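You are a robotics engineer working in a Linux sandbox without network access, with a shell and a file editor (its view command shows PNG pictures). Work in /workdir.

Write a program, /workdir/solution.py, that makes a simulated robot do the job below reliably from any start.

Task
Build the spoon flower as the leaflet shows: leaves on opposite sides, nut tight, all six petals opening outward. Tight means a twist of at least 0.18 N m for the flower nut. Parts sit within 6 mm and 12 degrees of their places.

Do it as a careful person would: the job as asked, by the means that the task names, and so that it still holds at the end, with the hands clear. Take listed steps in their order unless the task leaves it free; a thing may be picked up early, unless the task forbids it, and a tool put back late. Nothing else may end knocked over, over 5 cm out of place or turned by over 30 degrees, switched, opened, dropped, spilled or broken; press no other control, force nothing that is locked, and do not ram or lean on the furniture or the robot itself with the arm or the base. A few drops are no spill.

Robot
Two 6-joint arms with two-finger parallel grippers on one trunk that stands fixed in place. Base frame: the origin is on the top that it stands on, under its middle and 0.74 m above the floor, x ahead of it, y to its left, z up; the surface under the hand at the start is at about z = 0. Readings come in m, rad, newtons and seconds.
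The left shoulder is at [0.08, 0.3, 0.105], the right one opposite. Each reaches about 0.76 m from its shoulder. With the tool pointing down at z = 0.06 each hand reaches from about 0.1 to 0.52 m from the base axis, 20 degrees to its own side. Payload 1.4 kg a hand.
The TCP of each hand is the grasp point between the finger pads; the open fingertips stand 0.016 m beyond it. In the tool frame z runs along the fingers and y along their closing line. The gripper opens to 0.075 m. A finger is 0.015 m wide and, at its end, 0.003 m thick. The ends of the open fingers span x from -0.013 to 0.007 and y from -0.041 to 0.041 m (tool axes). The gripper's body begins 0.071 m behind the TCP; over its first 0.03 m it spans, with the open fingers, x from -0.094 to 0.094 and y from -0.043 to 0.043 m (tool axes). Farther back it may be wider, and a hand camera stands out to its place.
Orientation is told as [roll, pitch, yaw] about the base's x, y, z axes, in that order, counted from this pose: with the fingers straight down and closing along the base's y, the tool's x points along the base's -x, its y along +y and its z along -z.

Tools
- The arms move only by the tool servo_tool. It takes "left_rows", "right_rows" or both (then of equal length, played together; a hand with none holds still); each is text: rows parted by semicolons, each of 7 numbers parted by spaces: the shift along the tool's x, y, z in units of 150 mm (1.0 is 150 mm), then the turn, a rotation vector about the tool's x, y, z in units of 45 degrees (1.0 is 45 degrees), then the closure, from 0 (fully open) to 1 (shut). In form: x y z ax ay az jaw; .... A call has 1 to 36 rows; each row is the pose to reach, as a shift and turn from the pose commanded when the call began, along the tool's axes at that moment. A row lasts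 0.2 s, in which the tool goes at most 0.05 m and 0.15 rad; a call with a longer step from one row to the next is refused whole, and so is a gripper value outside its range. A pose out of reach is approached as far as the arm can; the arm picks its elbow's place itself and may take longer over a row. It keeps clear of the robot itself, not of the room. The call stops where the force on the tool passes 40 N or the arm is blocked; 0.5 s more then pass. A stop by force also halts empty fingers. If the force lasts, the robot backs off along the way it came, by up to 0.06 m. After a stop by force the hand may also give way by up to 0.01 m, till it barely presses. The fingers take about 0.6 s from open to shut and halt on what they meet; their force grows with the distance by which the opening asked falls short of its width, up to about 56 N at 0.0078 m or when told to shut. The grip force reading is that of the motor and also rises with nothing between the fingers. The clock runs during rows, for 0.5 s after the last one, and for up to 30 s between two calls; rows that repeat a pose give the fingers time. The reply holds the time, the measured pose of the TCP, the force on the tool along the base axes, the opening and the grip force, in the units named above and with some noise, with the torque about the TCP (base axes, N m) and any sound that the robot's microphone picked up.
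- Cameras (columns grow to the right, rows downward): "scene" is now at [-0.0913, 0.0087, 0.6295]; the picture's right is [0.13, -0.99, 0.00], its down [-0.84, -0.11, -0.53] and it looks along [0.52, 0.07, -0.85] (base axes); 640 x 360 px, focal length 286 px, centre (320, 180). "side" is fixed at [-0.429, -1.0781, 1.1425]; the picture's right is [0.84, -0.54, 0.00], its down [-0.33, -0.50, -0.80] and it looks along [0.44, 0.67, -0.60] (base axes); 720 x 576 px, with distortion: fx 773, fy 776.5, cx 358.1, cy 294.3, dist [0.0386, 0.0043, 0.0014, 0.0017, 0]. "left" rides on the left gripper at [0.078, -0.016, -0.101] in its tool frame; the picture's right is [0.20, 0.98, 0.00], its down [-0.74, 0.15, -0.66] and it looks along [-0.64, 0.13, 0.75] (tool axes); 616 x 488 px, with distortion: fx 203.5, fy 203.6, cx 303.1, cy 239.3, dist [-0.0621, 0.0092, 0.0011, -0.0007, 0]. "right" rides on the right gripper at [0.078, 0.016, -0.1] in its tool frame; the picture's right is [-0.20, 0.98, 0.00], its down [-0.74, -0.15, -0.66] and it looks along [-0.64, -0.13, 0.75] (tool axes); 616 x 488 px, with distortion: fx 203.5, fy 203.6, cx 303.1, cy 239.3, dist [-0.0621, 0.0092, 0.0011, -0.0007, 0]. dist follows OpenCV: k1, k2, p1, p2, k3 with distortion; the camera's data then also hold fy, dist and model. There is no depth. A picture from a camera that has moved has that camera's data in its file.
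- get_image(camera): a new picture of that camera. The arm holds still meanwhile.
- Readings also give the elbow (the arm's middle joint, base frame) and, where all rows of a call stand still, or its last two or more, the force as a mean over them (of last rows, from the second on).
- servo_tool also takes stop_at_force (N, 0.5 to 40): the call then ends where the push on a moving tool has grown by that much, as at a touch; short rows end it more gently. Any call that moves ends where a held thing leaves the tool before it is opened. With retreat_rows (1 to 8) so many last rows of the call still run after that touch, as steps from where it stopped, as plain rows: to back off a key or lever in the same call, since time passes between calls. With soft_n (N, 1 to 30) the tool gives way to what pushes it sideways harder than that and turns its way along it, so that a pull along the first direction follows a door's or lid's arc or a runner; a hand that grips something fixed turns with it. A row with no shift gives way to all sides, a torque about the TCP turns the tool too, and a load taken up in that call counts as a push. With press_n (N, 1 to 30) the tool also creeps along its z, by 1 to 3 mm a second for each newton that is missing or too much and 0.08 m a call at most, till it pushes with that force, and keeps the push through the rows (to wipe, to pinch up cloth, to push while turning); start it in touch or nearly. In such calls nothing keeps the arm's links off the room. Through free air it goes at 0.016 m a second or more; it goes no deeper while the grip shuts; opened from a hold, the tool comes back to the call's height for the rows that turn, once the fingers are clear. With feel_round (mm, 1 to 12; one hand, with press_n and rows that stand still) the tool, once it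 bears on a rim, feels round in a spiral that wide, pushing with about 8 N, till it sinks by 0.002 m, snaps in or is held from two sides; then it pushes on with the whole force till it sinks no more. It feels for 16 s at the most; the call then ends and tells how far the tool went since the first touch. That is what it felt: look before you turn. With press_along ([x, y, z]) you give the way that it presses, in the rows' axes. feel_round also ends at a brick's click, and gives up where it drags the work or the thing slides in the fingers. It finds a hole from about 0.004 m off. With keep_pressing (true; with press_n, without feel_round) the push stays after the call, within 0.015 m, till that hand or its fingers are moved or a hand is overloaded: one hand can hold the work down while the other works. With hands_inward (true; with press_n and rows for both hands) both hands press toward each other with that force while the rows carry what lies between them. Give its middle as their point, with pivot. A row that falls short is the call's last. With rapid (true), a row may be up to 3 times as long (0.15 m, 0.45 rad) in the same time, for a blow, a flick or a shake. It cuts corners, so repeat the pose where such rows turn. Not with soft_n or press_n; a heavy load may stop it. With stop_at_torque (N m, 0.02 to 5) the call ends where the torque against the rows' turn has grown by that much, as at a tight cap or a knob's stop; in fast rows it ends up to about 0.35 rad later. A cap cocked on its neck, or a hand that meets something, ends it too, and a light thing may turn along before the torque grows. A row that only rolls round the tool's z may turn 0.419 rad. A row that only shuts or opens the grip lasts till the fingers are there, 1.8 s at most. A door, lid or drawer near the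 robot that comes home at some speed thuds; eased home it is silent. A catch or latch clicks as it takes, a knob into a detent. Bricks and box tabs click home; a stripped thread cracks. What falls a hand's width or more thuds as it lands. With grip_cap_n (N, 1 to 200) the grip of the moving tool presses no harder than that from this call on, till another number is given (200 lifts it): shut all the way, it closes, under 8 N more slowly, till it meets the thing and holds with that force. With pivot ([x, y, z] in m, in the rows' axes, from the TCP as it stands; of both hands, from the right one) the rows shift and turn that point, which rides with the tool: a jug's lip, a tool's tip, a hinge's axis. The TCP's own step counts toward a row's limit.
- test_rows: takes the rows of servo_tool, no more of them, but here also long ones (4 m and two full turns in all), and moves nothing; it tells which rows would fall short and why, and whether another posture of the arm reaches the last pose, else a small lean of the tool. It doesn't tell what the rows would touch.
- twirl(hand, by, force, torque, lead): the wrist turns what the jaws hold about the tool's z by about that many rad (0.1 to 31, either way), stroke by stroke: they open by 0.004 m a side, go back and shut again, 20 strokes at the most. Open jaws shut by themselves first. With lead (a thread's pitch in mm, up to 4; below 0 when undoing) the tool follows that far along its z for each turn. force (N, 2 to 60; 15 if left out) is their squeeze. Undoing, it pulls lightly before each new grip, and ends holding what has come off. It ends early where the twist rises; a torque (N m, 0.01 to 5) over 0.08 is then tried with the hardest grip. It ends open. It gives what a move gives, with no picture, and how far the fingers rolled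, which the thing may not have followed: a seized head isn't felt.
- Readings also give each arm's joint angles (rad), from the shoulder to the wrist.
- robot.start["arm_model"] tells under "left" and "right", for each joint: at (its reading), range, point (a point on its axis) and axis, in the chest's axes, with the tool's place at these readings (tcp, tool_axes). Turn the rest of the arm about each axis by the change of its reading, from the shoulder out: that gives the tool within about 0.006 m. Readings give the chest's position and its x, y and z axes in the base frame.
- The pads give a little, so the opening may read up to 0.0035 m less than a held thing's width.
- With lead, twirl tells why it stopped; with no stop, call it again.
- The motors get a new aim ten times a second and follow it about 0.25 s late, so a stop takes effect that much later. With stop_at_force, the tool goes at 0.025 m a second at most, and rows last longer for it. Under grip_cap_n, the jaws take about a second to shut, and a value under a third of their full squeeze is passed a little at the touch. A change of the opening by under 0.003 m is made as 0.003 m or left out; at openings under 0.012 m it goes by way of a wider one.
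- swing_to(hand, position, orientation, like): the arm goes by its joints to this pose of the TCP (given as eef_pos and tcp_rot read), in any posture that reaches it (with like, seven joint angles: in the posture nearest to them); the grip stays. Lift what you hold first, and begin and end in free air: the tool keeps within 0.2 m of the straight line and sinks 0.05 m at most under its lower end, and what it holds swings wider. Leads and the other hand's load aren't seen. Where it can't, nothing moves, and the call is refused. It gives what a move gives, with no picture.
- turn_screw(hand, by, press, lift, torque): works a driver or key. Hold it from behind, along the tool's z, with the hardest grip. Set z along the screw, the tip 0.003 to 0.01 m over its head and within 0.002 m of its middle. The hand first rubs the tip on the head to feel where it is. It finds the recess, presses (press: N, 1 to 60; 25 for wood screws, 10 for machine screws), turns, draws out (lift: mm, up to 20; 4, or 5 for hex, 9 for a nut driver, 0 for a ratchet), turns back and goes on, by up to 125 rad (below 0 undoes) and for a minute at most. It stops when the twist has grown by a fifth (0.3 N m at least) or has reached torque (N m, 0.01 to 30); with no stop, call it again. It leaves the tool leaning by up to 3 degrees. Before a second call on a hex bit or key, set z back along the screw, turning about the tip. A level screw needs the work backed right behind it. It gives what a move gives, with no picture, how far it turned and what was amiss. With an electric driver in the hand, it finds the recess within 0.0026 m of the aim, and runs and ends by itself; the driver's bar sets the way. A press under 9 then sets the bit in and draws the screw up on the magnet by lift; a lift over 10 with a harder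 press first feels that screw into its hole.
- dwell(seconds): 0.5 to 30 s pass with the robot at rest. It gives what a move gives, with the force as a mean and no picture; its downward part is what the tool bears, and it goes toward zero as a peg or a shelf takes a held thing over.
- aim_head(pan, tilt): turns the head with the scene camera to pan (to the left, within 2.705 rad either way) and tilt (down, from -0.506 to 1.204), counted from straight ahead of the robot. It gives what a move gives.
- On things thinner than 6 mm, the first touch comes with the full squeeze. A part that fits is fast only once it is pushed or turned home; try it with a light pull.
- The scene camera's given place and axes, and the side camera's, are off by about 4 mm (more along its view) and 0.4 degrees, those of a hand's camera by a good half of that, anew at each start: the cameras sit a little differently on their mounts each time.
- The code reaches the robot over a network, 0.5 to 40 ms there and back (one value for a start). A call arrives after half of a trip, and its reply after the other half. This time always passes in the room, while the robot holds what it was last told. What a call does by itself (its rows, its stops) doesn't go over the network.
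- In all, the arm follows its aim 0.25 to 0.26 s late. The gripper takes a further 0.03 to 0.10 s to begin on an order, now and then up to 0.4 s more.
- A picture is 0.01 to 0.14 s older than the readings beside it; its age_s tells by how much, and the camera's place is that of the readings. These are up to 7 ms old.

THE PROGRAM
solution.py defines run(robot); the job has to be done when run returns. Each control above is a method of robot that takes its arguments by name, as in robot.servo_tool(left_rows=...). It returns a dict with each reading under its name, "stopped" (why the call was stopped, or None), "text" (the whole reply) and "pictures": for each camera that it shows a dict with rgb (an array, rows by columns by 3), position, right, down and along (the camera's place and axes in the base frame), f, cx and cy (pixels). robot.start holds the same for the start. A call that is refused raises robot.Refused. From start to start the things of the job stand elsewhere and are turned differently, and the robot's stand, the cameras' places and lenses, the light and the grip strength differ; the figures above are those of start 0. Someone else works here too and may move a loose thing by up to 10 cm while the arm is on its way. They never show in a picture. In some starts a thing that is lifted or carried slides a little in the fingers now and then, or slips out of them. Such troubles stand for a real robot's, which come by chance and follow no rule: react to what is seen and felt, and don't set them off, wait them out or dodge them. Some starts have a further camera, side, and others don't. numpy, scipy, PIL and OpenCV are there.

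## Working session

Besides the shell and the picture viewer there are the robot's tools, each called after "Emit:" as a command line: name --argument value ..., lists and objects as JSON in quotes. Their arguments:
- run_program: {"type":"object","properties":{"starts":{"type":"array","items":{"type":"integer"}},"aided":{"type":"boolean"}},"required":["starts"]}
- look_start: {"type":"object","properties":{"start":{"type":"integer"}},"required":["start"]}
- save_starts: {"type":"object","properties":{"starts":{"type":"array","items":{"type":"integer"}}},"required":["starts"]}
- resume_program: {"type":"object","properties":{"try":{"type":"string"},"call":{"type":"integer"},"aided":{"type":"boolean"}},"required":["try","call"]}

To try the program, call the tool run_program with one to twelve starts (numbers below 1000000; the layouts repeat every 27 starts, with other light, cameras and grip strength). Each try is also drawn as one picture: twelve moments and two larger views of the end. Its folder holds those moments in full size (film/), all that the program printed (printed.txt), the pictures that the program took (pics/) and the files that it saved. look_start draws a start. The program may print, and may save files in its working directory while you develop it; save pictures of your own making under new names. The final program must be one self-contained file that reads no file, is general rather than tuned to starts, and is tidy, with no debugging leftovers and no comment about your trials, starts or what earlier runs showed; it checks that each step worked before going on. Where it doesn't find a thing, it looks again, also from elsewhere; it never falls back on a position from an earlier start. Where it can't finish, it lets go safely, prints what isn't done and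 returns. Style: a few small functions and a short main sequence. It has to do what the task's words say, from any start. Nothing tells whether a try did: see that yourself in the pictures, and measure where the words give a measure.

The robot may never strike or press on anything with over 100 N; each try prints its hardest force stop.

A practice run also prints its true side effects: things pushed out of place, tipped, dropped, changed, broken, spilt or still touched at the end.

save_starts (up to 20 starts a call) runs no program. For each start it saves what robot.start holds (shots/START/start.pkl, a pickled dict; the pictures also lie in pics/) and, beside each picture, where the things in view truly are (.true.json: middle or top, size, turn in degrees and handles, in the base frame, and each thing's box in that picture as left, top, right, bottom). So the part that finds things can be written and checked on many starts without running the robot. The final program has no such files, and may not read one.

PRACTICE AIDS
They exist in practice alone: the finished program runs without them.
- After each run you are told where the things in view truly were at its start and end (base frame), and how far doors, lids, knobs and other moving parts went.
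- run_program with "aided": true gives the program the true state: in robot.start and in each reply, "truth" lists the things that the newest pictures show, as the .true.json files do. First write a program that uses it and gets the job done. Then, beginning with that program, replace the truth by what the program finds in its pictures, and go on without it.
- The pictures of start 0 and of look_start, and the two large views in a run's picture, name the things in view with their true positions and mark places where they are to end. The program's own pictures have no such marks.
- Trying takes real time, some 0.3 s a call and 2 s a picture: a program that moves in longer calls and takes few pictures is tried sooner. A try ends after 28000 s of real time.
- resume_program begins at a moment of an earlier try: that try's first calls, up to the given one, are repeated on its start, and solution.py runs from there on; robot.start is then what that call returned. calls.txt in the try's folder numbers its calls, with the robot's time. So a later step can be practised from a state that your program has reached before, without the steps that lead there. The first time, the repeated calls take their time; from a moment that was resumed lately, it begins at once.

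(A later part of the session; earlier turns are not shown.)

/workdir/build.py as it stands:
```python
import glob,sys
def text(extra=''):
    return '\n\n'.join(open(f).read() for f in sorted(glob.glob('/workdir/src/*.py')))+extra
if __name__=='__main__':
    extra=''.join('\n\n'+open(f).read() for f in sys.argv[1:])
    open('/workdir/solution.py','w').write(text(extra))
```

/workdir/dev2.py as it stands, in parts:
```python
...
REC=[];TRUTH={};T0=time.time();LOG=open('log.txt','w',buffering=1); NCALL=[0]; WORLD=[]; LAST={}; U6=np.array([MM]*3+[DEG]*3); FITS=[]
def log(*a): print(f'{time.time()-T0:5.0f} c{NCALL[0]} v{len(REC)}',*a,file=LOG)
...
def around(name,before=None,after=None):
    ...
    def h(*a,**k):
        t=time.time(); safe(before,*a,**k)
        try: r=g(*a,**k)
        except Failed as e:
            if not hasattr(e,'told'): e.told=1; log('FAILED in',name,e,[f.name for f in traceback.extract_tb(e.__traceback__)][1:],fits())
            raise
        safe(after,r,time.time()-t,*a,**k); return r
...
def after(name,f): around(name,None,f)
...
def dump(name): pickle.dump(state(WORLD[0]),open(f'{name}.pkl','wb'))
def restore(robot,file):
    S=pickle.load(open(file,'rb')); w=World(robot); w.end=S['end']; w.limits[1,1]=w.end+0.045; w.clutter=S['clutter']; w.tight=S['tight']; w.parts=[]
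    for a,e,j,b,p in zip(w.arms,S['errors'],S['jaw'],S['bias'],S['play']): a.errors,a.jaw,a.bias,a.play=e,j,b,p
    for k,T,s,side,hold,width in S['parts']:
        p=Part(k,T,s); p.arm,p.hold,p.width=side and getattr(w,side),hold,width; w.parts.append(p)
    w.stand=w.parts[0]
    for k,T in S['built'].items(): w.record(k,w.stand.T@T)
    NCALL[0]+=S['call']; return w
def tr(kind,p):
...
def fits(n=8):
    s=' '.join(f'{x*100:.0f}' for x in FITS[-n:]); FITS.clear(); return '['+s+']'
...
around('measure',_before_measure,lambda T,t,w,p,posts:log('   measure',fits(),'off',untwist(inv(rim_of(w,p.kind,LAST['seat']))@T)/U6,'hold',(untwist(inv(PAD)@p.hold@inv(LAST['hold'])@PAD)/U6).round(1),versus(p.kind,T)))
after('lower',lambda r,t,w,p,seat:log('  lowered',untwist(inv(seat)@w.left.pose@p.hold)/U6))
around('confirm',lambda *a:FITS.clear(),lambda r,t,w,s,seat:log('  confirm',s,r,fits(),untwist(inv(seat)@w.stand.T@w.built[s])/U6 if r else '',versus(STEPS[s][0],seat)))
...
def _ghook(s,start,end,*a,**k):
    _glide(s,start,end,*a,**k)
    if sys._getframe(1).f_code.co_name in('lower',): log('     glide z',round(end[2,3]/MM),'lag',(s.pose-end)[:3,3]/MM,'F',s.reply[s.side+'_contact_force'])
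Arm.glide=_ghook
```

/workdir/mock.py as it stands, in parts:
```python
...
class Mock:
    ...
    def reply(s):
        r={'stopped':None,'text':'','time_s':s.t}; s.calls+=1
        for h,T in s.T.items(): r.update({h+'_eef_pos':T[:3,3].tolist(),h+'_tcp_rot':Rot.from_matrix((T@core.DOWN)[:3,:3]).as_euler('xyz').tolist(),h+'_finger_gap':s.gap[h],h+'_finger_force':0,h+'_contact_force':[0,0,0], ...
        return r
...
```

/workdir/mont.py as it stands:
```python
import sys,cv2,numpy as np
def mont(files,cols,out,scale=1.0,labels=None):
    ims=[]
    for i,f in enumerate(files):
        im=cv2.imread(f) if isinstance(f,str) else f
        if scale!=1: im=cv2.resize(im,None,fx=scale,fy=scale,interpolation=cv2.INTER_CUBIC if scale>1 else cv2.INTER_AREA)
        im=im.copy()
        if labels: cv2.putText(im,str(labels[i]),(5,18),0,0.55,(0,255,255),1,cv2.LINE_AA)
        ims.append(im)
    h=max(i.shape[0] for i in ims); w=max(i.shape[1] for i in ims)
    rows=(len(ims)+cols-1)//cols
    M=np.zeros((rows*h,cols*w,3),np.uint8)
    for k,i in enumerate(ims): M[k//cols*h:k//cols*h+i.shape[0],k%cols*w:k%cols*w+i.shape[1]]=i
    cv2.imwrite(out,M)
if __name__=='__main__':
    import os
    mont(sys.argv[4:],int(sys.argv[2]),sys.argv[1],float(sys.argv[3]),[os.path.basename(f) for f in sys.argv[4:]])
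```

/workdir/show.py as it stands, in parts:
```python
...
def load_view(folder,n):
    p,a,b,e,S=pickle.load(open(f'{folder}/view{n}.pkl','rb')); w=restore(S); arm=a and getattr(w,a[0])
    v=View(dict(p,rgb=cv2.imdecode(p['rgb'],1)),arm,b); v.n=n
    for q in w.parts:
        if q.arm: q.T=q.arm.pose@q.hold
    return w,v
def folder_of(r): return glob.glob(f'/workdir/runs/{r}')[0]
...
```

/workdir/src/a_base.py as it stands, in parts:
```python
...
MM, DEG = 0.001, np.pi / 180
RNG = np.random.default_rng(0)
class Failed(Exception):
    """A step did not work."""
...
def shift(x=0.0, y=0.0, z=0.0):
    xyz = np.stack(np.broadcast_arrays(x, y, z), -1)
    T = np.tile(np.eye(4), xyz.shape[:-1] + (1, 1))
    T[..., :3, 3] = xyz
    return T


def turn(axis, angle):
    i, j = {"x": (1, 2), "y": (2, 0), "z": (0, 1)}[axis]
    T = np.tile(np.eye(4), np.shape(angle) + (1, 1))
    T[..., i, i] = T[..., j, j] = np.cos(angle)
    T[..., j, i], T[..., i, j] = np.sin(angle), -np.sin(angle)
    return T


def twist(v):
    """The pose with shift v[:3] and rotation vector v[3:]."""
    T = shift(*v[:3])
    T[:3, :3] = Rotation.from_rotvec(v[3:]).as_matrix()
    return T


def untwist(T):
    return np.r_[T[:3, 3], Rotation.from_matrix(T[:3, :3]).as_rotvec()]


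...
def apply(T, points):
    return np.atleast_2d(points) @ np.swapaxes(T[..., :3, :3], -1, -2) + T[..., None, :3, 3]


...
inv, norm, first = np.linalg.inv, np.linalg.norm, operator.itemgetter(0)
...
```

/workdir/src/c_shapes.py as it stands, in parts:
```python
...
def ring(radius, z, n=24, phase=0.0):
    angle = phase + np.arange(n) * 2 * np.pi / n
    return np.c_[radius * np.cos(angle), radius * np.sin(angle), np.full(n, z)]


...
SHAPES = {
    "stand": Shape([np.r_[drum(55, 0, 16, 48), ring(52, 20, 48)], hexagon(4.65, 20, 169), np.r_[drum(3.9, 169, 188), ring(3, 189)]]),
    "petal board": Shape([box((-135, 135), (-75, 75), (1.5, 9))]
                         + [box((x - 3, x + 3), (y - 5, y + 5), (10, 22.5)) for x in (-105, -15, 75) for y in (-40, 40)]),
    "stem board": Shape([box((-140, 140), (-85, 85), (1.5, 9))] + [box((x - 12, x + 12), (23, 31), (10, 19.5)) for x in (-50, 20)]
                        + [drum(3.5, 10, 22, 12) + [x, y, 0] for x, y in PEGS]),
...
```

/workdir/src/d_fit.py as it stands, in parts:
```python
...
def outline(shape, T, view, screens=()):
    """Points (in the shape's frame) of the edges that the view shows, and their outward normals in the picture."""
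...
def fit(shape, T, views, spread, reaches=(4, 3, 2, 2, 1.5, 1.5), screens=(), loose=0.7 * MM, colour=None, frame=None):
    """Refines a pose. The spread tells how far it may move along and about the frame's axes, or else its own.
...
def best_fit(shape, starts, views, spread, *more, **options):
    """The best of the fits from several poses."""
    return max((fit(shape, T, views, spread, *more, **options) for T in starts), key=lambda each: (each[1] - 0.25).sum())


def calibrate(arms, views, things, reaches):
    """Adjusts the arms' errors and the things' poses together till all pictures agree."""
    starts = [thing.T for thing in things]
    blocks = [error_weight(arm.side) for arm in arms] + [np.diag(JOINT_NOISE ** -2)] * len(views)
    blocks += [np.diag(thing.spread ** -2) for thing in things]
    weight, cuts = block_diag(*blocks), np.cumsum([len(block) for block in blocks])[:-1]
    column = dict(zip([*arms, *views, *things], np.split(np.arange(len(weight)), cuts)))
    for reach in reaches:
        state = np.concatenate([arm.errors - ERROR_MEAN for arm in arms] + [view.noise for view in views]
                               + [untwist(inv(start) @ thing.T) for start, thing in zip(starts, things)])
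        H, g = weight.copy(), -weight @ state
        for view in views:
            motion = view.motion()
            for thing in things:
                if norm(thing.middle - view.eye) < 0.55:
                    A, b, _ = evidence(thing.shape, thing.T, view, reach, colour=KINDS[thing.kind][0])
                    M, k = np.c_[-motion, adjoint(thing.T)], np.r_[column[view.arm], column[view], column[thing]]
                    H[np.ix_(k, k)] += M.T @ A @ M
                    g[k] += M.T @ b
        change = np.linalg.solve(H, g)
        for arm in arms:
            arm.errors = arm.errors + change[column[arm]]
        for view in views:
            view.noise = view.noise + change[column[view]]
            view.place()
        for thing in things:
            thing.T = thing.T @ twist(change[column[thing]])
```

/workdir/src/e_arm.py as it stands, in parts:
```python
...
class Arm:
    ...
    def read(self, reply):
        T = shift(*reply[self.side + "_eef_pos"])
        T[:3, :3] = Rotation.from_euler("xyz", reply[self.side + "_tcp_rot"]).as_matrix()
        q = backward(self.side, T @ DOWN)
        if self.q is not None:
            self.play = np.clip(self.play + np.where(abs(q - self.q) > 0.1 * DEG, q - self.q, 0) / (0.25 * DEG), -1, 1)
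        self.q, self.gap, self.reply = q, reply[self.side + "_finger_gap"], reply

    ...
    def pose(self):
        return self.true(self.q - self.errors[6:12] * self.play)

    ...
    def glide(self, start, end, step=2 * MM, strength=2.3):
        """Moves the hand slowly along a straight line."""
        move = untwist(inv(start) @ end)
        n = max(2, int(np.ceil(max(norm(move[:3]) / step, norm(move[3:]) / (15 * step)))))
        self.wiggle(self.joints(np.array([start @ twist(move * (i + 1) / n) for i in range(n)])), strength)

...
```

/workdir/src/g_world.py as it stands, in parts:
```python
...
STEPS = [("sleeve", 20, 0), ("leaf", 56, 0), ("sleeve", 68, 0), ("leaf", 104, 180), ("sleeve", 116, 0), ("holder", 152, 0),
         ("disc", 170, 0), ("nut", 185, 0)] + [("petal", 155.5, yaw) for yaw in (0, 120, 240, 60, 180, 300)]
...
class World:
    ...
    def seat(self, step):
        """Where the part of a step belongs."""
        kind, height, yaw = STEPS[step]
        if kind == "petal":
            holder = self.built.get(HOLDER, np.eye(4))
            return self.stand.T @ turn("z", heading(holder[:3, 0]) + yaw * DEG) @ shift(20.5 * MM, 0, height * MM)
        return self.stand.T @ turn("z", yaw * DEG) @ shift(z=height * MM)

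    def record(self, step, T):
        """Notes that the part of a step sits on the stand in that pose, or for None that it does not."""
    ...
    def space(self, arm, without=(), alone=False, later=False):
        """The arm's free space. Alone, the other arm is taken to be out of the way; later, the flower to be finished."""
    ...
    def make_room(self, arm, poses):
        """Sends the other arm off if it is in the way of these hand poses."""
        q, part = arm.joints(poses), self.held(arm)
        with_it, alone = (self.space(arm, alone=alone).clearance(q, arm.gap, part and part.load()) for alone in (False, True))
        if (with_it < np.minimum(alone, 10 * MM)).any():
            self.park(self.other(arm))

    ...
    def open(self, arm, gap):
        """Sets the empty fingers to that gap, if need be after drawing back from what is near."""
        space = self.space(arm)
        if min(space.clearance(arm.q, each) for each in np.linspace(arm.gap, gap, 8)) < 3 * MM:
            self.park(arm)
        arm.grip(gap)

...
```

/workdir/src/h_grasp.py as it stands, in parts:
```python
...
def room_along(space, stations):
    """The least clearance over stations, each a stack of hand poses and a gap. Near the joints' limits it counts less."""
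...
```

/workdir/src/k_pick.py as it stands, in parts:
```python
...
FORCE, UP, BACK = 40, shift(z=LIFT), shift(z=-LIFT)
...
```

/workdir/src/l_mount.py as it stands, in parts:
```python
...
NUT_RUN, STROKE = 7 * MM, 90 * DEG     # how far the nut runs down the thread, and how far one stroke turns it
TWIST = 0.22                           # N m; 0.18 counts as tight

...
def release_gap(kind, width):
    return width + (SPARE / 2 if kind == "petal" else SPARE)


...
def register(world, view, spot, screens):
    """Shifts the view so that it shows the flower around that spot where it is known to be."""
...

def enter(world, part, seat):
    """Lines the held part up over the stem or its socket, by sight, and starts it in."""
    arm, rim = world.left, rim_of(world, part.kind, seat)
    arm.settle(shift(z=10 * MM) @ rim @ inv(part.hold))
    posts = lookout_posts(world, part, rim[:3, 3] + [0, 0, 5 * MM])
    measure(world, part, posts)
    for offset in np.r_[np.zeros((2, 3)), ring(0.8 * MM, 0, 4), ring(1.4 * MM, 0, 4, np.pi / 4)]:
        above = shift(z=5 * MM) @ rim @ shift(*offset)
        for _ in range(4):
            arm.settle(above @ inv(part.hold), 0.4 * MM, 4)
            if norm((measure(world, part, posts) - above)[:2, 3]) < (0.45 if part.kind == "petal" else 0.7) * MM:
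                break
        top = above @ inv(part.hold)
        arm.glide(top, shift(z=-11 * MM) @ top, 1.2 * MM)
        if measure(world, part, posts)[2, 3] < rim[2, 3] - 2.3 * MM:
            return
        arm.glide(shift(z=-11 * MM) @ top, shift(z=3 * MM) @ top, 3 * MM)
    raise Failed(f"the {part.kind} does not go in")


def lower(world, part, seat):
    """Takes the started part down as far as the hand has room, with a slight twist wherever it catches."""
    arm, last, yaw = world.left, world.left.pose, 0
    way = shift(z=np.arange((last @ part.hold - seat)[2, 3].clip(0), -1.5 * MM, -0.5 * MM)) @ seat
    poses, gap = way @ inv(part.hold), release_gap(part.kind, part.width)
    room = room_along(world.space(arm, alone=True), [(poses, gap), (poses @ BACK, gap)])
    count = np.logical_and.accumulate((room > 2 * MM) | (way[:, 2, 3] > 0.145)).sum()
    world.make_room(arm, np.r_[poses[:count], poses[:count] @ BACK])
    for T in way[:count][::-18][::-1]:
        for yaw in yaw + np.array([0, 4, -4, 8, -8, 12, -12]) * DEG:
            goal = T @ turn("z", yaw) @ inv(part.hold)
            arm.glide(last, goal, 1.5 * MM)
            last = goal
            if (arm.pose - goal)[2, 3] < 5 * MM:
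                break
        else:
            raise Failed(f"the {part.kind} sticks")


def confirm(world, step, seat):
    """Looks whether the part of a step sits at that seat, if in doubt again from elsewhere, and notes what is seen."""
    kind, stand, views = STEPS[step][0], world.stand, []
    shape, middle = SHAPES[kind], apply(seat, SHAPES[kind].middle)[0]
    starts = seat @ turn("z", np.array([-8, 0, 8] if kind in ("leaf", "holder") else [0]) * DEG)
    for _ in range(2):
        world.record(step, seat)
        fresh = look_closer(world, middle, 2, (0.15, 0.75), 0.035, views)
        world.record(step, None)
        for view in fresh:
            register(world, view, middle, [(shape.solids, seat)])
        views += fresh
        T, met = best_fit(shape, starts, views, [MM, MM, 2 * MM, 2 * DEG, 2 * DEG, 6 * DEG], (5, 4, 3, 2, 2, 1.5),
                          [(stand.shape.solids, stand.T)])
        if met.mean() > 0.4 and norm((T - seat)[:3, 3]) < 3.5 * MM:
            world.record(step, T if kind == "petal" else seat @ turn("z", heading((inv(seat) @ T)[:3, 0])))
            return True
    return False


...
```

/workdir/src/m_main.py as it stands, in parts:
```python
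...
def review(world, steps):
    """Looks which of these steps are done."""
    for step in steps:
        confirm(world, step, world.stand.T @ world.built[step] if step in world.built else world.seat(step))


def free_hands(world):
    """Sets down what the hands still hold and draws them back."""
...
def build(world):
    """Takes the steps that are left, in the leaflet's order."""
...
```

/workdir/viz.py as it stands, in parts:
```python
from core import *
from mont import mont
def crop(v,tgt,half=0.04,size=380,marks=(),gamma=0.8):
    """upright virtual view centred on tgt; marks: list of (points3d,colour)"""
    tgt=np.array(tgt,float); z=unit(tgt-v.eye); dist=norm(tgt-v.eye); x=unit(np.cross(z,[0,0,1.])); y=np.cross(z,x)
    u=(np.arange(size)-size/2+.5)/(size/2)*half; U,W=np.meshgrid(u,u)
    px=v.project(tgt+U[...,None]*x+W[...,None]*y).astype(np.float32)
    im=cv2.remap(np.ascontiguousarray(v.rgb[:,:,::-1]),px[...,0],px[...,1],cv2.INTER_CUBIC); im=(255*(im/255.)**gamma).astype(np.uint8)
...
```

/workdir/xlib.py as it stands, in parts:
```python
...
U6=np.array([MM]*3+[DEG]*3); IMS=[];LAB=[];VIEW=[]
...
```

```bash
cd /workdir; cat runs/042_start25/log.txt | cut -c1-240
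```

```text
  121 c166 v0 MOUNT 0 sleeve
  123 c166 v0   take left sleeve [ 83.49 112.18  20.05] tilt 45 rel 45 merit 11.6
  135 c178 v1    closed [68 69] gap 14.9 moved [-0.3   2.27 -0.42  0.09 -0.17 -2.1 ] miss [0.58 0.   1.37]
  140 c182 v1   enter [-31.7   -9.62  95.33  48.97   7.28   7.7 ]
  145 c186 v2    measure [57 58 69] off [ 1.27 -1.04  6.25  0.12 -0.63 -0.01] hold [-0.   1.4  0.1 -0.  -0.   0. ] true-seen [-0.18  0.49 -1.75] yaw 5.0/128 tilt 0/0.6
  151 c191 v3    measure [57 56 65] off [-0.29 -0.07  4.78 -0.1  -0.02  0.11] hold [-0.3 -0.2  0.1 -0.   0.   0. ] true-seen [-1.22  0.21 -1.28] yaw 5.0/128 tilt 0/0.1
  154 c193 v4    measure [48 50 63] off [ 0.39  0.39 -5.9  -0.08 -0.14  0.11] hold [ 0.4 -1.   0.6 -0.   0.   0. ] true-seen [-0.46 -0.02 -0.6 ] yaw 5.0/128 tilt 0/0.2
  156 c194 v4      glide z 214 lag [-0.7  -0.32  0.51] F [1.0, -1.5, 1.0]
  157 c195 v4      glide z 205 lag [-0.01 -0.89  1.29] F [1.2, -1.6, 0.2]
  159 c196 v4      glide z 196 lag [-0.02 -0.34  1.01] F [1.5, -1.7, 0.5]
  160 c197 v4      glide z 187 lag [-0.12 -0.9   1.5 ] F [1.9, -0.9, 0.1]
  162 c198 v4      glide z 178 lag [ 0.17 -0.66  2.1 ] F [0.4, -1.3, 0.3]
  163 c199 v4      glide z 169 lag [-0.22 -0.82  1.4 ] F [1.6, -1.6, 0.1]
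  164 c200 v4      glide z 160 lag [ 0.07 -1.28  1.79] F [1.4, -0.7, 0.3]
  166 c201 v4      glide z 151 lag [-0.12 -0.85  2.11] F [-0.2, -0.1, 0.9]
  167 c202 v4      glide z 142 lag [ 0.07 -0.52  3.6 ] F [0.2, -0.7, 0.1]
  169 c203 v4      glide z 133 lag [ 0.67 -0.29  4.59] F [-0.2, -0.5, 0.4]
  170 c204 v4      glide z 124 lag [-0.11 -0.65  4.28] F [0.5, -0.4, 0.6]
  172 c205 v4      glide z 115 lag [ 0.09 -1.03  5.18] F [0.9, -1.2, 1.7]
  173 c206 v4      glide z 115 lag [ 0.39 -1.04  4.03] F [0.5, -0.1, 0.6]
  175 c207 v4      glide z 106 lag [ 0.12 -0.81  4.44] F [-0.3, 0.1, 0.6]
  175 c207 v4   lowered [-1.12  0.33 54.63 -0.12  0.65  3.91]
  186 c219 v6    closer [(4, 'r', 0.13), (5, 'r', 0.14)] 10
  186 c219 v6   confirm 0 True [61 85 75 75 66] [ 0.    0.    0.    0.    0.   -0.11] true-seen [ 0.   0.  -0.5] yaw 9.0/128 tilt 0/0.0
  186 c219 v6   mounted 65
  186 c219 v6 MOUNT 1 leaf
  187 c219 v6   better place left 1
  187 c219 v6   take left leaf [ 432.81 -152.25   21.76] tilt 39 rel 55 merit 5.9
  203 c236 v7    closed [54 63] gap 17.2 moved [-1.46  0.25 -1.16 -0.11 -0.12 -0.25] miss [ 0.31 -0.    0.77]
  204 c237 v7   put left [185.02 -46.32   3.08]
  212 c243 v7   take left leaf [172.81 -89.26  11.54] tilt 12 rel 25 merit 9.0
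  225 c258 v8    closed [63 63] gap 17.2 moved [ 0.23  1.25  0.37  0.11 -0.16  0.13] miss [0.36 0.   0.31]
  228 c261 v8   enter [-31.49  13.25  69.07  76.77  13.8   29.88]
  247 c269 v10    measure [16 10 20 32 48 26 25 50] off [-0.65  0.06  9.33 -0.16  0.13 -0.06] hold [-0.1  0.6 -0.6  0.  -0.   0. ] true-seen [ 0.04 -0.56 -1.59] yaw -92.0/-92 tilt 0/0.2
  253 c275 v12    measure [64 65 41 60 52] off [ 0.51  0.12  5.54  0.06 -0.07 -0.01] hold [-0.4 -0.2 -0.3 -0.   0.   0. ] true-seen [ 0.07 -0.48 -1.94] yaw -92.0/-92 tilt 0/0.1
  256 c278 v14    measure [53 60 40 70 52] off [ 0.34 -0.33 -5.09  0.12  0.03 -0.13] hold [ 0.5  0.6  0.  -0.   0.   0. ] true-seen [ 0.62 -0.62 -2.24] yaw -92.0/-92 tilt 0/0.1
  267 c282 v14      glide z 198 lag [-0.75  0.18  2.01] F [2.7, -1.2, 1.7]
  268 c283 v14      glide z 189 lag [ 0.15 -0.07  0.83] F [1.4, -0.7, 1.0]
  269 c284 v14      glide z 180 lag [-0.06 -0.13  0.84] F [1.7, -1.0, 0.1]
  271 c285 v14      glide z 171 lag [-0.27 -0.29  1.43] F [2.2, -0.7, 1.0]
  272 c286 v14      glide z 162 lag [-0.   -0.05  3.24] F [0.9, -0.6, 0.6]
  273 c287 v14      glide z 153 lag [-0.11 -0.21  3.14] F [1.4, -0.9, 0.3]
  274 c288 v14      glide z 144 lag [-0.11 -0.06  3.15] F [3.6, -0.5, 1.3]
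  276 c289 v14      glide z 135 lag [-0.4  -0.11  1.55] F [1.6, -0.4, -0.4]
  277 c290 v14      glide z 126 lag [ 0.18 -0.08  2.94] F [1.6, 0.2, 1.1]
  277 c290 v14   lowered [ 0.08  0.23 54.36  0.14 -0.02  0.05]
  286 c299 v16    closer [(14, 'r', 0.13), (15, 'l', 0.15)] 7
  297 c311 v18    closer [(16, 'l', 0.13), (17, 'l', 0.13)] 11
  298 c311 v18   confirm 1 False [24 46 64 65 68 22 35 27]  true-seen [ 2.15 -0.96 -1.35] yaw -88.0/-92 tilt 3/0.0
  298 c311 v18 FAILED in mount the leaf is not in its place ['mount'] []
```

```bash
cd /workdir; export OMP_NUM_THREADS=1; cat > t5.py <<'E'
from show import *
f=folder_of(sys.argv[1]); step=int(sys.argv[2]); I=[];L=[]; V=[]
for n in range(int(sys.argv[3]),int(sys.argv[4])+1):
    w,v=load_view(f,n); seat=w.stand.T@w.built[step]; w.record(step,None); kind=STEPS[step][0]; shape=SHAPES[kind]; middle=apply(seat,shape.middle)[0]
    T0=v.T.copy(); s=register(w,v,middle,[(shape.solids,seat)]); print(n,round(s,2),(v.T-T0)[:3,3]/MM); V.append(v)
sc=[(w.stand.shape.solids,w.stand.T)]
for a in (-8,0,8):
    T,met=fit(shape,seat@turn('z',a*DEG),V,[MM,MM,2*MM,2*DEG,2*DEG,6*DEG],(5,4,3,2,2,1.5),sc); print(met.mean().round(2),untwist(inv(seat)@T)/np.repeat([MM,DEG],3))
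T,met=best_fit(shape,seat@turn('z',np.array([-8,0,8])*DEG),V,[MM,MM,2*MM,2*DEG,2*DEG,6*DEG],(5,4,3,2,2,1.5),sc)
for v in V:
    I.append(crop(v,middle,0.06,500,[(apply(T,outline(shape,T,v,sc)[0]),(0,0,255)),(apply(w.stand.T,outline(w.stand.shape,w.stand.T,v)[0]),(0,255,0))])); L.append(v.n)
mont(I,2,'v/a.png',1,L)
E
python3 t5.py 042_start25 1 14 17
```

```text
14 0.64 [-0.31  0.18  0.01]
15 0.57 [-0.19  0.4   0.06]
16 0.64 [ 0.25 -0.65 -0.01]
17 0.68 [-0.84  0.1   0.  ]
0.22 [-0.   -0.19 -0.    0.23  0.24 -7.37]
0.35 [-0.06  0.11  0.54  1.81  1.16  2.17]
0.27 [-0.24 -0.18  0.52 -0.88  0.5   6.47]
```

View /workdir/v/a.png

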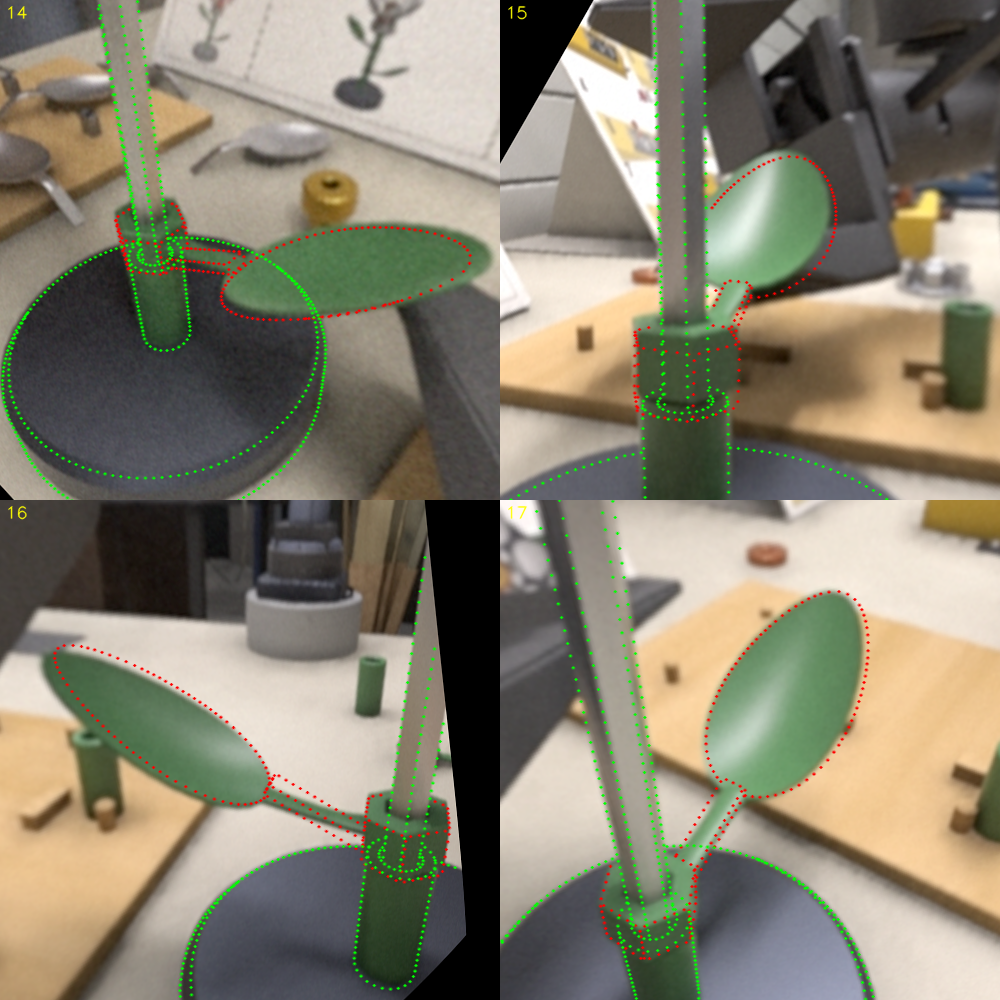

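```bash
cd /workdir; export OMP_NUM_THREADS=1; cat > ed.py <<'E'
def sub(f,a,b,n=1):
    f=f if '/' in f or f.endswith('.py') else [x for x in __import__('glob').glob('/workdir/src/*.py') if x.split('/')[-1].startswith(f+'_')][0]
    s=open(f).read(); assert s.count(a)>=1,(f,a); assert n!=1 or s.count(a)==1,(f,a,s.count(a)); open(f,'w').write(s.replace(a,b))
E
python3 - <<'E'
from ed import *
sub('d','''def calibrate(''','''def search(shape, T, views, spread, *more, **options):
    """The best fit from that pose and from random ones within the spread, and then from others nearer to it."""
    for scale in 1, 0.5:
        starts = [T] + [T @ twist(jolt) for jolt in RNG.normal(0, scale, (8, 6)) * spread]
        T, met = best_fit(shape, starts, views, spread, *more, **options)
    return T, met


def calibrate(''')
sub('l','''    starts = seat @ turn("z", np.array([-8, 0, 8] if kind in ("leaf", "holder") else [0]) * DEG)
''','')
sub('l','''        T, met = best_fit(shape, starts, views, [MM, MM, 2 * MM, 2 * DEG, 2 * DEG, 6 * DEG], (5, 4, 3, 2, 2, 1.5),
                          [(stand.shape.solids, stand.T)])''','''        T, met = search(shape, seat, views, [0.5 * MM, 0.5 * MM, MM, 2 * DEG, 2 * DEG, 5 * DEG], (5, 5, 4, 3, 2, 2, 1.5),
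                        [(stand.shape.solids, stand.T)])''')
sub('l',"if (arm.pose - goal)[2, 3] < 5 * MM:","if (arm.pose - goal)[2, 3] < 8 * MM:")
E
cat > t5.py <<'E'
from show import *
f=folder_of(sys.argv[1]); step=int(sys.argv[2]); I=[];L=[]; V=[]
for n in range(int(sys.argv[3]),int(sys.argv[4])+1):
    w,v=load_view(f,n); seat=w.stand.T@w.built[step]; w.record(step,None); kind=STEPS[step][0]; shape=SHAPES[kind]; middle=apply(seat,shape.middle)[0]
    T0=v.T.copy(); s=register(w,v,middle,[(shape.solids,seat)]); print(n,round(s,2),(v.T-T0)[:3,3]/MM); V.append(v)
sc=[(w.stand.shape.solids,w.stand.T)]; sp=[0.5 * MM, 0.5 * MM, MM, 2 * DEG, 2 * DEG, 5 * DEG]
for S,U in [(seat,V[:2]),(seat,V[2:]),(shift(z=0.02)@seat,V),(shift(z=0.008)@seat,V),(seat@turn('z',1.05),V),(seat,V),(seat,V)]:
    if not U: continue
    t=time.time(); T,met=search(shape,S,U,sp,(5,5,4,3,2,2,1.5),sc); print(met.mean().round(2),untwist(inv(S)@T)/np.repeat([MM,DEG],3),round(time.time()-t,1))
for v in V:
    I.append(crop(v,middle,0.06,400,[(apply(T,outline(shape,T,v,sc)[0]),(0,0,255)),(apply(w.stand.T,outline(w.stand.shape,w.stand.T,v)[0]),(0,255,0))])); L.append(v.n)
mont(I,2,'v/a.png',1,L)
E
python3 t5.py 042_start25 1 14 17
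```

```text
14 0.64 [-0.31  0.18  0.01]
15 0.57 [-0.19  0.4   0.06]
16 0.64 [ 0.25 -0.65 -0.01]
17 0.68 [-0.84  0.1   0.  ]
0.47 [-0.28 -0.63  2.49 -2.26  1.25  2.39] 0.4
0.53 [-0.15 -0.6   0.33 -0.63  2.37  3.25] 0.4
0.18 [-0.29 -0.   -2.3  -1.7  -4.53  1.69] 0.8
0.21 [ 0.57 -0.59 -0.26  1.21  1.06 -4.46] 0.9
0.29 [-0.   -0.25  1.58  0.27  0.36  0.14] 0.8
0.49 [-0.21 -0.41  2.05 -0.56  2.66  3.17] 0.9
0.5 [-0.    0.32  1.93  0.04  2.55  3.24] 0.8
```

```bash
cd /workdir; tail -3 runs/042_start25/calls.txt | cut -c1-150; cat > x1.py <<'E'
def run(robot):
    world=restore(robot,'/workdir/runs/042_start25/end.pkl')
    try:
        review(world,[1]); build(world); free_hands(world); print('done')
    except Failed as e: print('Trouble',e); dump('end')
    print(round(time.time()-T0),len(REC))
E
python3 - <<'E'
from ed import *
sub('dev2.py',"    NCALL[0]+=S['call']; return w","    NCALL[0]+=AT or S['call']; return w")
sub('dev2.py',"def restore(robot,file):","def restore(robot,file,AT=0):")
sub('dev2.py',"log('     glide z',round(end[2,3]/MM),'lag',(s.pose-end)[:3,3]/MM,'F',s.reply[s.side+'_contact_force'])","LAST.setdefault('lag',[]).append(round((s.pose-end)[2,3]/MM,1))")
sub('dev2.py',"untwist(inv(seat)@w.left.pose@p.hold)/U6))","untwist(inv(seat)@w.left.pose@p.hold)/U6,np.array(LAST.pop('lag',[]))))")
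E
sed -i "s/end.pkl')/end.pkl',309)/" x1.py; python3 build.py dev2.py x1.py
```

```text
308 821.1 s servo_tool
309 822.6 s servo_tool
310 822.6 s get_image
```

Emit:
resume_program --try "042_start25" --call 309 --aided true

```text
start 25: the program ran to its end; ended at 959 s after 52 calls; force stops 0; side effects: sf tube1 is still touched; picture: runs/043_start25/film.png
truly, at the start (base frame, m): stem sleeve middle [0.086, 0.112, 0.018], turned 22.0 degrees; stem sleeve middle [0.141, 0.072, 0.018], turned -142.0 degrees; stem sleeve middle [0.304, -0.023, 0.028], turned 31.0 degrees; spoon leaf middle [0.197, 0.145, 0.012], turned 96.0 degrees; spoon leaf middle [0.434, -0.151, 0.022], turned 9.0 degrees; petal holder middle [0.315, -0.252, 0.009], turned -32.0 degrees; centre disc middle [0.519, -0.215, 0.004], turned -156.0 degrees; spoon petal middle [0.496, 0.159, 0.003], turned -26.0 degrees; spoon petal middle [0.246, 0.361, 0.007], turned 100.0 degrees; spoon petal middle [0.519, 0.287, 0.004], turned 118.0 degrees; spoon petal middle [0.389, 0.23, 0.011], turned 91.0 degrees; spoon petal middle [0.431, 0.383, 0.003], turned 166.0 degrees; spoon petal middle [0.452, 0.284, 0.013], turned -15.0 degrees; flower nut middle [0.462, 0.095, 0.013], turned -166.0 degrees; spool nut middle [0.38, -0.4, 0.098], turned -90.0 degrees; petal board middle [0.37, 0.28, 0.012], turned -90.0 degrees
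truly, at the end (base frame, m): stem sleeve middle [0.36, 0.095, 0.038], turned 9.0 degrees; stem sleeve middle [0.361, 0.096, 0.219], turned -71.0 degrees; stem sleeve middle [0.304, -0.023, 0.028], turned 31.0 degrees; spoon leaf middle [0.197, 0.145, 0.012], turned 96.0 degrees; spoon leaf middle [0.36, 0.055, 0.077], turned -90.0 degrees; petal holder middle [0.315, -0.252, 0.009], turned -32.0 degrees; centre disc middle [0.519, -0.215, 0.004], turned -156.0 degrees; spoon petal middle [0.496, 0.159, 0.003], turned -26.0 degrees; spoon petal middle [0.246, 0.361, 0.007], turned 100.0 degrees; spoon petal middle [0.519, 0.287, 0.004], turned 118.0 degrees; spoon petal middle [0.389, 0.23, 0.011], turned 91.0 degrees; spoon petal middle [0.431, 0.383, 0.003], turned 166.0 degrees; spoon petal middle [0.452, 0.284, 0.013], turned -15.0 degrees; flower nut middle [0.462, 0.095, 0.013], turned -166.0 degrees; stem parts board middle [0.363, -0.072, 0.011], turned -92.0 degrees; flower stand middle [0.36, 0.095, 0.095], turned -90.0 degrees
Trouble the sleeve sticks
199 9
```

```bash
cd /workdir; cat runs/043_start25/log.txt | cut -c1-240
```

```text
  138 c318 v2    closer [(0, 'l', 0.12), (1, 'l', 0.13)] 8
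  139 c318 v2   confirm 1 True [46 46 34 49 47 46 46 24] [-0.   -0.    0.    0.    0.    3.32] true-seen [ 2.15 -0.96 -1.35] yaw -88.0/-92 tilt 3/0.0
  141 c318 v2 MOUNT 2 sleeve
  143 c318 v2   take left sleeve [138.88  71.57  19.66] tilt 45 rel 45 merit 11.6
  153 c331 v3    closed [68 69] gap 15.8 moved [-0.42 -1.15 -0.14 -0.23  0.14  1.92] miss [ 1.37 -0.    0.5 ]
  157 c334 v3   enter [-34.79  -8.1   95.4   48.7   -0.53  -0.13]
  165 c341 v5    measure [51 52 48 47 60] off [ 1.3  -0.73  7.86 -0.02 -0.44  0.01] hold [ 0.6  0.4  0.1 -0.   0.   0. ] true-seen [ 0.61 -0.22 -1.36] yaw -59.0/148 tilt 0/0.4
  172 c347 v7    measure [57 55 48 47 57] off [-0.48  0.1   4.74  0.04  0.01 -0.15] hold [-0.6  0.5  0.3 -0.   0.   0. ] true-seen [ 0.64  0.32 -1.24] yaw -59.0/148 tilt 0/0.0
  175 c350 v9    measure [59 46 45 54 60 67 51 64] off [ 0.66 -0.01 -4.02  0.04 -6.95 -0.04] hold [-1.  -0.2  1.7 -0.   7.  -0. ] true-seen [-0.3   0.78 -1.35] yaw -59.0/148 tilt 0/7.0
  197 c360 v9 FAILED in lower the sleeve sticks ['lower'] []
```

```bash
cd /workdir; export OMP_NUM_THREADS=1; python3 show.py 043_start25 3 8 0.03 4; sed -n 345,362p runs/043_start25/calls.txt | cut -c1-200; ls runs/043_start25 runs/043_start25/film
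```

```text
345 915.6 s servo_tool
346 915.6 s get_image
347 915.7 s get_image
348 919.4 s servo_tool
349 919.4 s get_image
350 919.4 s get_image
351 922.8 s servo_tool
352 925.8 s servo_tool
353 928.7 s servo_tool
354 931.6 s servo_tool
355 934.0 s servo_tool
356 936.9 s servo_tool
357 940.4 s servo_tool
358 944.6 s servo_tool
359 949.3 s servo_tool
360 954.7 s servo_tool
361 958.6 s servo_tool
runs/043_start25:
calls.txt
end.pkl
enter2.pkl
film
film.png
log.txt
mount2.pkl
pics
printed.txt
solution.py
view0.pkl
view1.pkl
view2.pkl
view3.pkl
view4.pkl
view5.pkl
view6.pkl
view7.pkl
view8.pkl

runs/043_start25/film:
00_439s.png
01_465s.png
02_518s.png
03_547s.png
04_576s.png
05_644s.png
06_679s.png
07_754s.png
08_795s.png
09_838s.png
10_929s.png
11_959s.png
```

View /workdir/v/a.png

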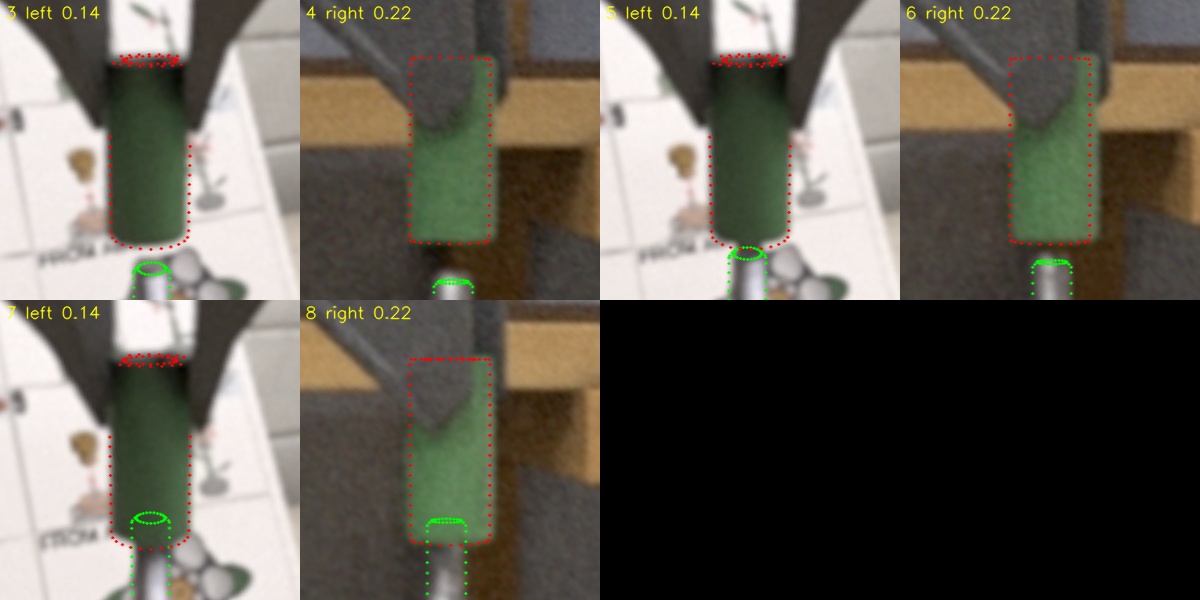

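```bash
cd /workdir; python3 - <<'E'
from ed import *
s=open('src/l_mount.py').read()
a=s.index('def lower('); b=s.index('def confirm(')
s=s[:a]+'''def lower(world, part, seat):
    """Takes the started part down as far as the hand has room. Where it catches, it is eased, shifted and twisted."""
    arm, last = world.left, world.left.pose
    way = shift(z=np.arange((last @ part.hold - seat)[2, 3].clip(0), -1.5 * MM, -0.5 * MM)) @ seat
    poses, gap = way @ inv(part.hold), release_gap(part.kind, part.width)
    room = room_along(world.space(arm, alone=True), [(poses, gap), (poses @ BACK, gap)])
    count = np.logical_and.accumulate((room > 2 * MM) | (way[:, 2, 3] > 0.145)).sum()
    world.make_room(arm, np.r_[poses[:count], poses[:count] @ BACK])
    stops, tweaks = list(way[:count][::-12]), list(TWEAKS @ inv(part.hold))
    while stops:
        goal = stops[-1] @ tweaks[0]
        arm.glide(last, goal, 1.5 * MM)
        last, lag = goal, (arm.pose - goal)[2, 3]
        if lag < 7 * MM:
            stops.pop()
        elif len(tweaks) > 1:
            del tweaks[0]
            last = shift(z=lag + 2 * MM) @ stops[-1] @ tweaks[0]
            arm.glide(goal, last, 3 * MM)
        else:
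            raise Failed(f"the {part.kind} sticks")


'''+s[b:]
open('src/l_mount.py','w').write(s)
sub('l','''TWIST = 0.22 ''','''TWEAKS = (shift(*np.r_[np.zeros((1, 3)), ring(1.2 * MM, 0, 6), ring(2 * MM, 0, 4, 0.5)].T)
          @ turn("z", np.array([0, 4, -4, 8, -8, 12, -12, 2, -2, 6, -6]) * DEG))
TWIST = 0.22 ''')
sub('l','''    try:
        enter(world, part, seat)
        lower(world, part, seat)
    except Failed:
        arm.glide(arm.pose, shift(z=(above - arm.pose @ part.hold)[2, 3]) @ arm.pose, 3 * MM)
        raise
''','''    for last in False, True:
        try:
            enter(world, part, seat)
            lower(world, part, seat)
            break
        except Failed:
            arm.glide(arm.pose, shift(z=(above - arm.pose @ part.hold)[2, 3]) @ arm.pose, 3 * MM)
            if last:
                raise
''')
sub('dev2.py',"after('lower',","around('lower',lambda *a:LAST.pop('lag',0),")
sub('dev2.py',"e.__traceback__)][1:],fits())","e.__traceback__)][1:],fits(),np.array(LAST.get('lag',[])))")
E
cat > x1.py <<'E'
def run(robot):
    world=restore(robot,'/workdir/runs/043_start25/mount2.pkl',317)
    try:
        build(world); free_hands(world); print('done')
    except Failed as e: print('Trouble',e); dump('end')
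    print(round(time.time()-T0),len(REC))
E
python3 build.py dev2.py x1.py; sed -n 308,320p runs/043_start25/calls.txt
```

```text
308 821.1 s servo_tool
309 822.6 s servo_tool
310 823.4 s swing_to
311 824.1 s swing_to
312 827.4 s servo_tool
313 833.4 s servo_tool
314 835.5 s servo_tool
315 835.5 s get_image
316 837.7 s servo_tool
317 842.2 s servo_tool
318 842.2 s get_image
319 848.2 s servo_tool
320 849.8 s servo_tool
```

Emit:
resume_program --try "043_start25" --call 317 --aided true

```text
start 25: the program ran to its end; ended at 4519 s after 1699 calls; force stops 0; side effects: sf petal3 is still touched; picture: runs/044_start25/film.png
truly, at the start (base frame, m): stem sleeve middle [0.086, 0.112, 0.018], turned 22.0 degrees; stem sleeve middle [0.141, 0.072, 0.018], turned -142.0 degrees; stem sleeve middle [0.304, -0.023, 0.028], turned 31.0 degrees; spoon leaf middle [0.197, 0.145, 0.012], turned 96.0 degrees; spoon leaf middle [0.434, -0.151, 0.022], turned 9.0 degrees; petal holder middle [0.315, -0.252, 0.009], turned -32.0 degrees; centre disc middle [0.519, -0.215, 0.004], turned -156.0 degrees; spoon petal middle [0.496, 0.159, 0.003], turned -26.0 degrees; spoon petal middle [0.246, 0.361, 0.007], turned 100.0 degrees; spoon petal middle [0.519, 0.287, 0.004], turned 118.0 degrees; spoon petal middle [0.389, 0.23, 0.011], turned 91.0 degrees; spoon petal middle [0.431, 0.383, 0.003], turned 166.0 degrees; spoon petal middle [0.452, 0.284, 0.013], turned -15.0 degrees; flower nut middle [0.462, 0.095, 0.013], turned -166.0 degrees; spool nut middle [0.38, -0.4, 0.098], turned -90.0 degrees; petal board middle [0.37, 0.28, 0.012], turned -90.0 degrees
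truly, at the end (base frame, m): stem sleeve middle [0.36, 0.095, 0.038], turned 9.0 degrees; stem sleeve middle [0.36, 0.095, 0.086], turned -58.0 degrees; stem sleeve middle [0.36, 0.094, 0.134], turned 69.0 degrees; spoon leaf middle [0.362, 0.133, 0.127], turned 88.0 degrees; spoon leaf middle [0.361, 0.057, 0.079], turned -90.0 degrees; petal holder middle [0.36, 0.095, 0.161], turned 24.0 degrees; centre disc middle [0.36, 0.094, 0.174], turned 96.0 degrees; spoon petal middle [0.496, 0.159, 0.003], turned -26.0 degrees; spoon petal middle [0.246, 0.361, 0.007], turned 100.0 degrees; spoon petal middle [0.519, 0.287, 0.004], turned 118.0 degrees; spoon petal middle [0.366, 0.136, 0.212], turned 81.0 degrees; spoon petal middle [0.396, 0.069, 0.193], turned -36.0 degrees; spoon petal middle [0.32, 0.077, 0.193], turned -156.0 degrees; flower nut middle [0.36, 0.095, 0.191], turned 80.0 degrees; flower stand middle [0.36, 0.095, 0.095], turned -90.0 degrees; stem parts board middle [0.363, -0.072, 0.011], turned -92.0 degrees
Trouble the petal does not go in
2125 393
```

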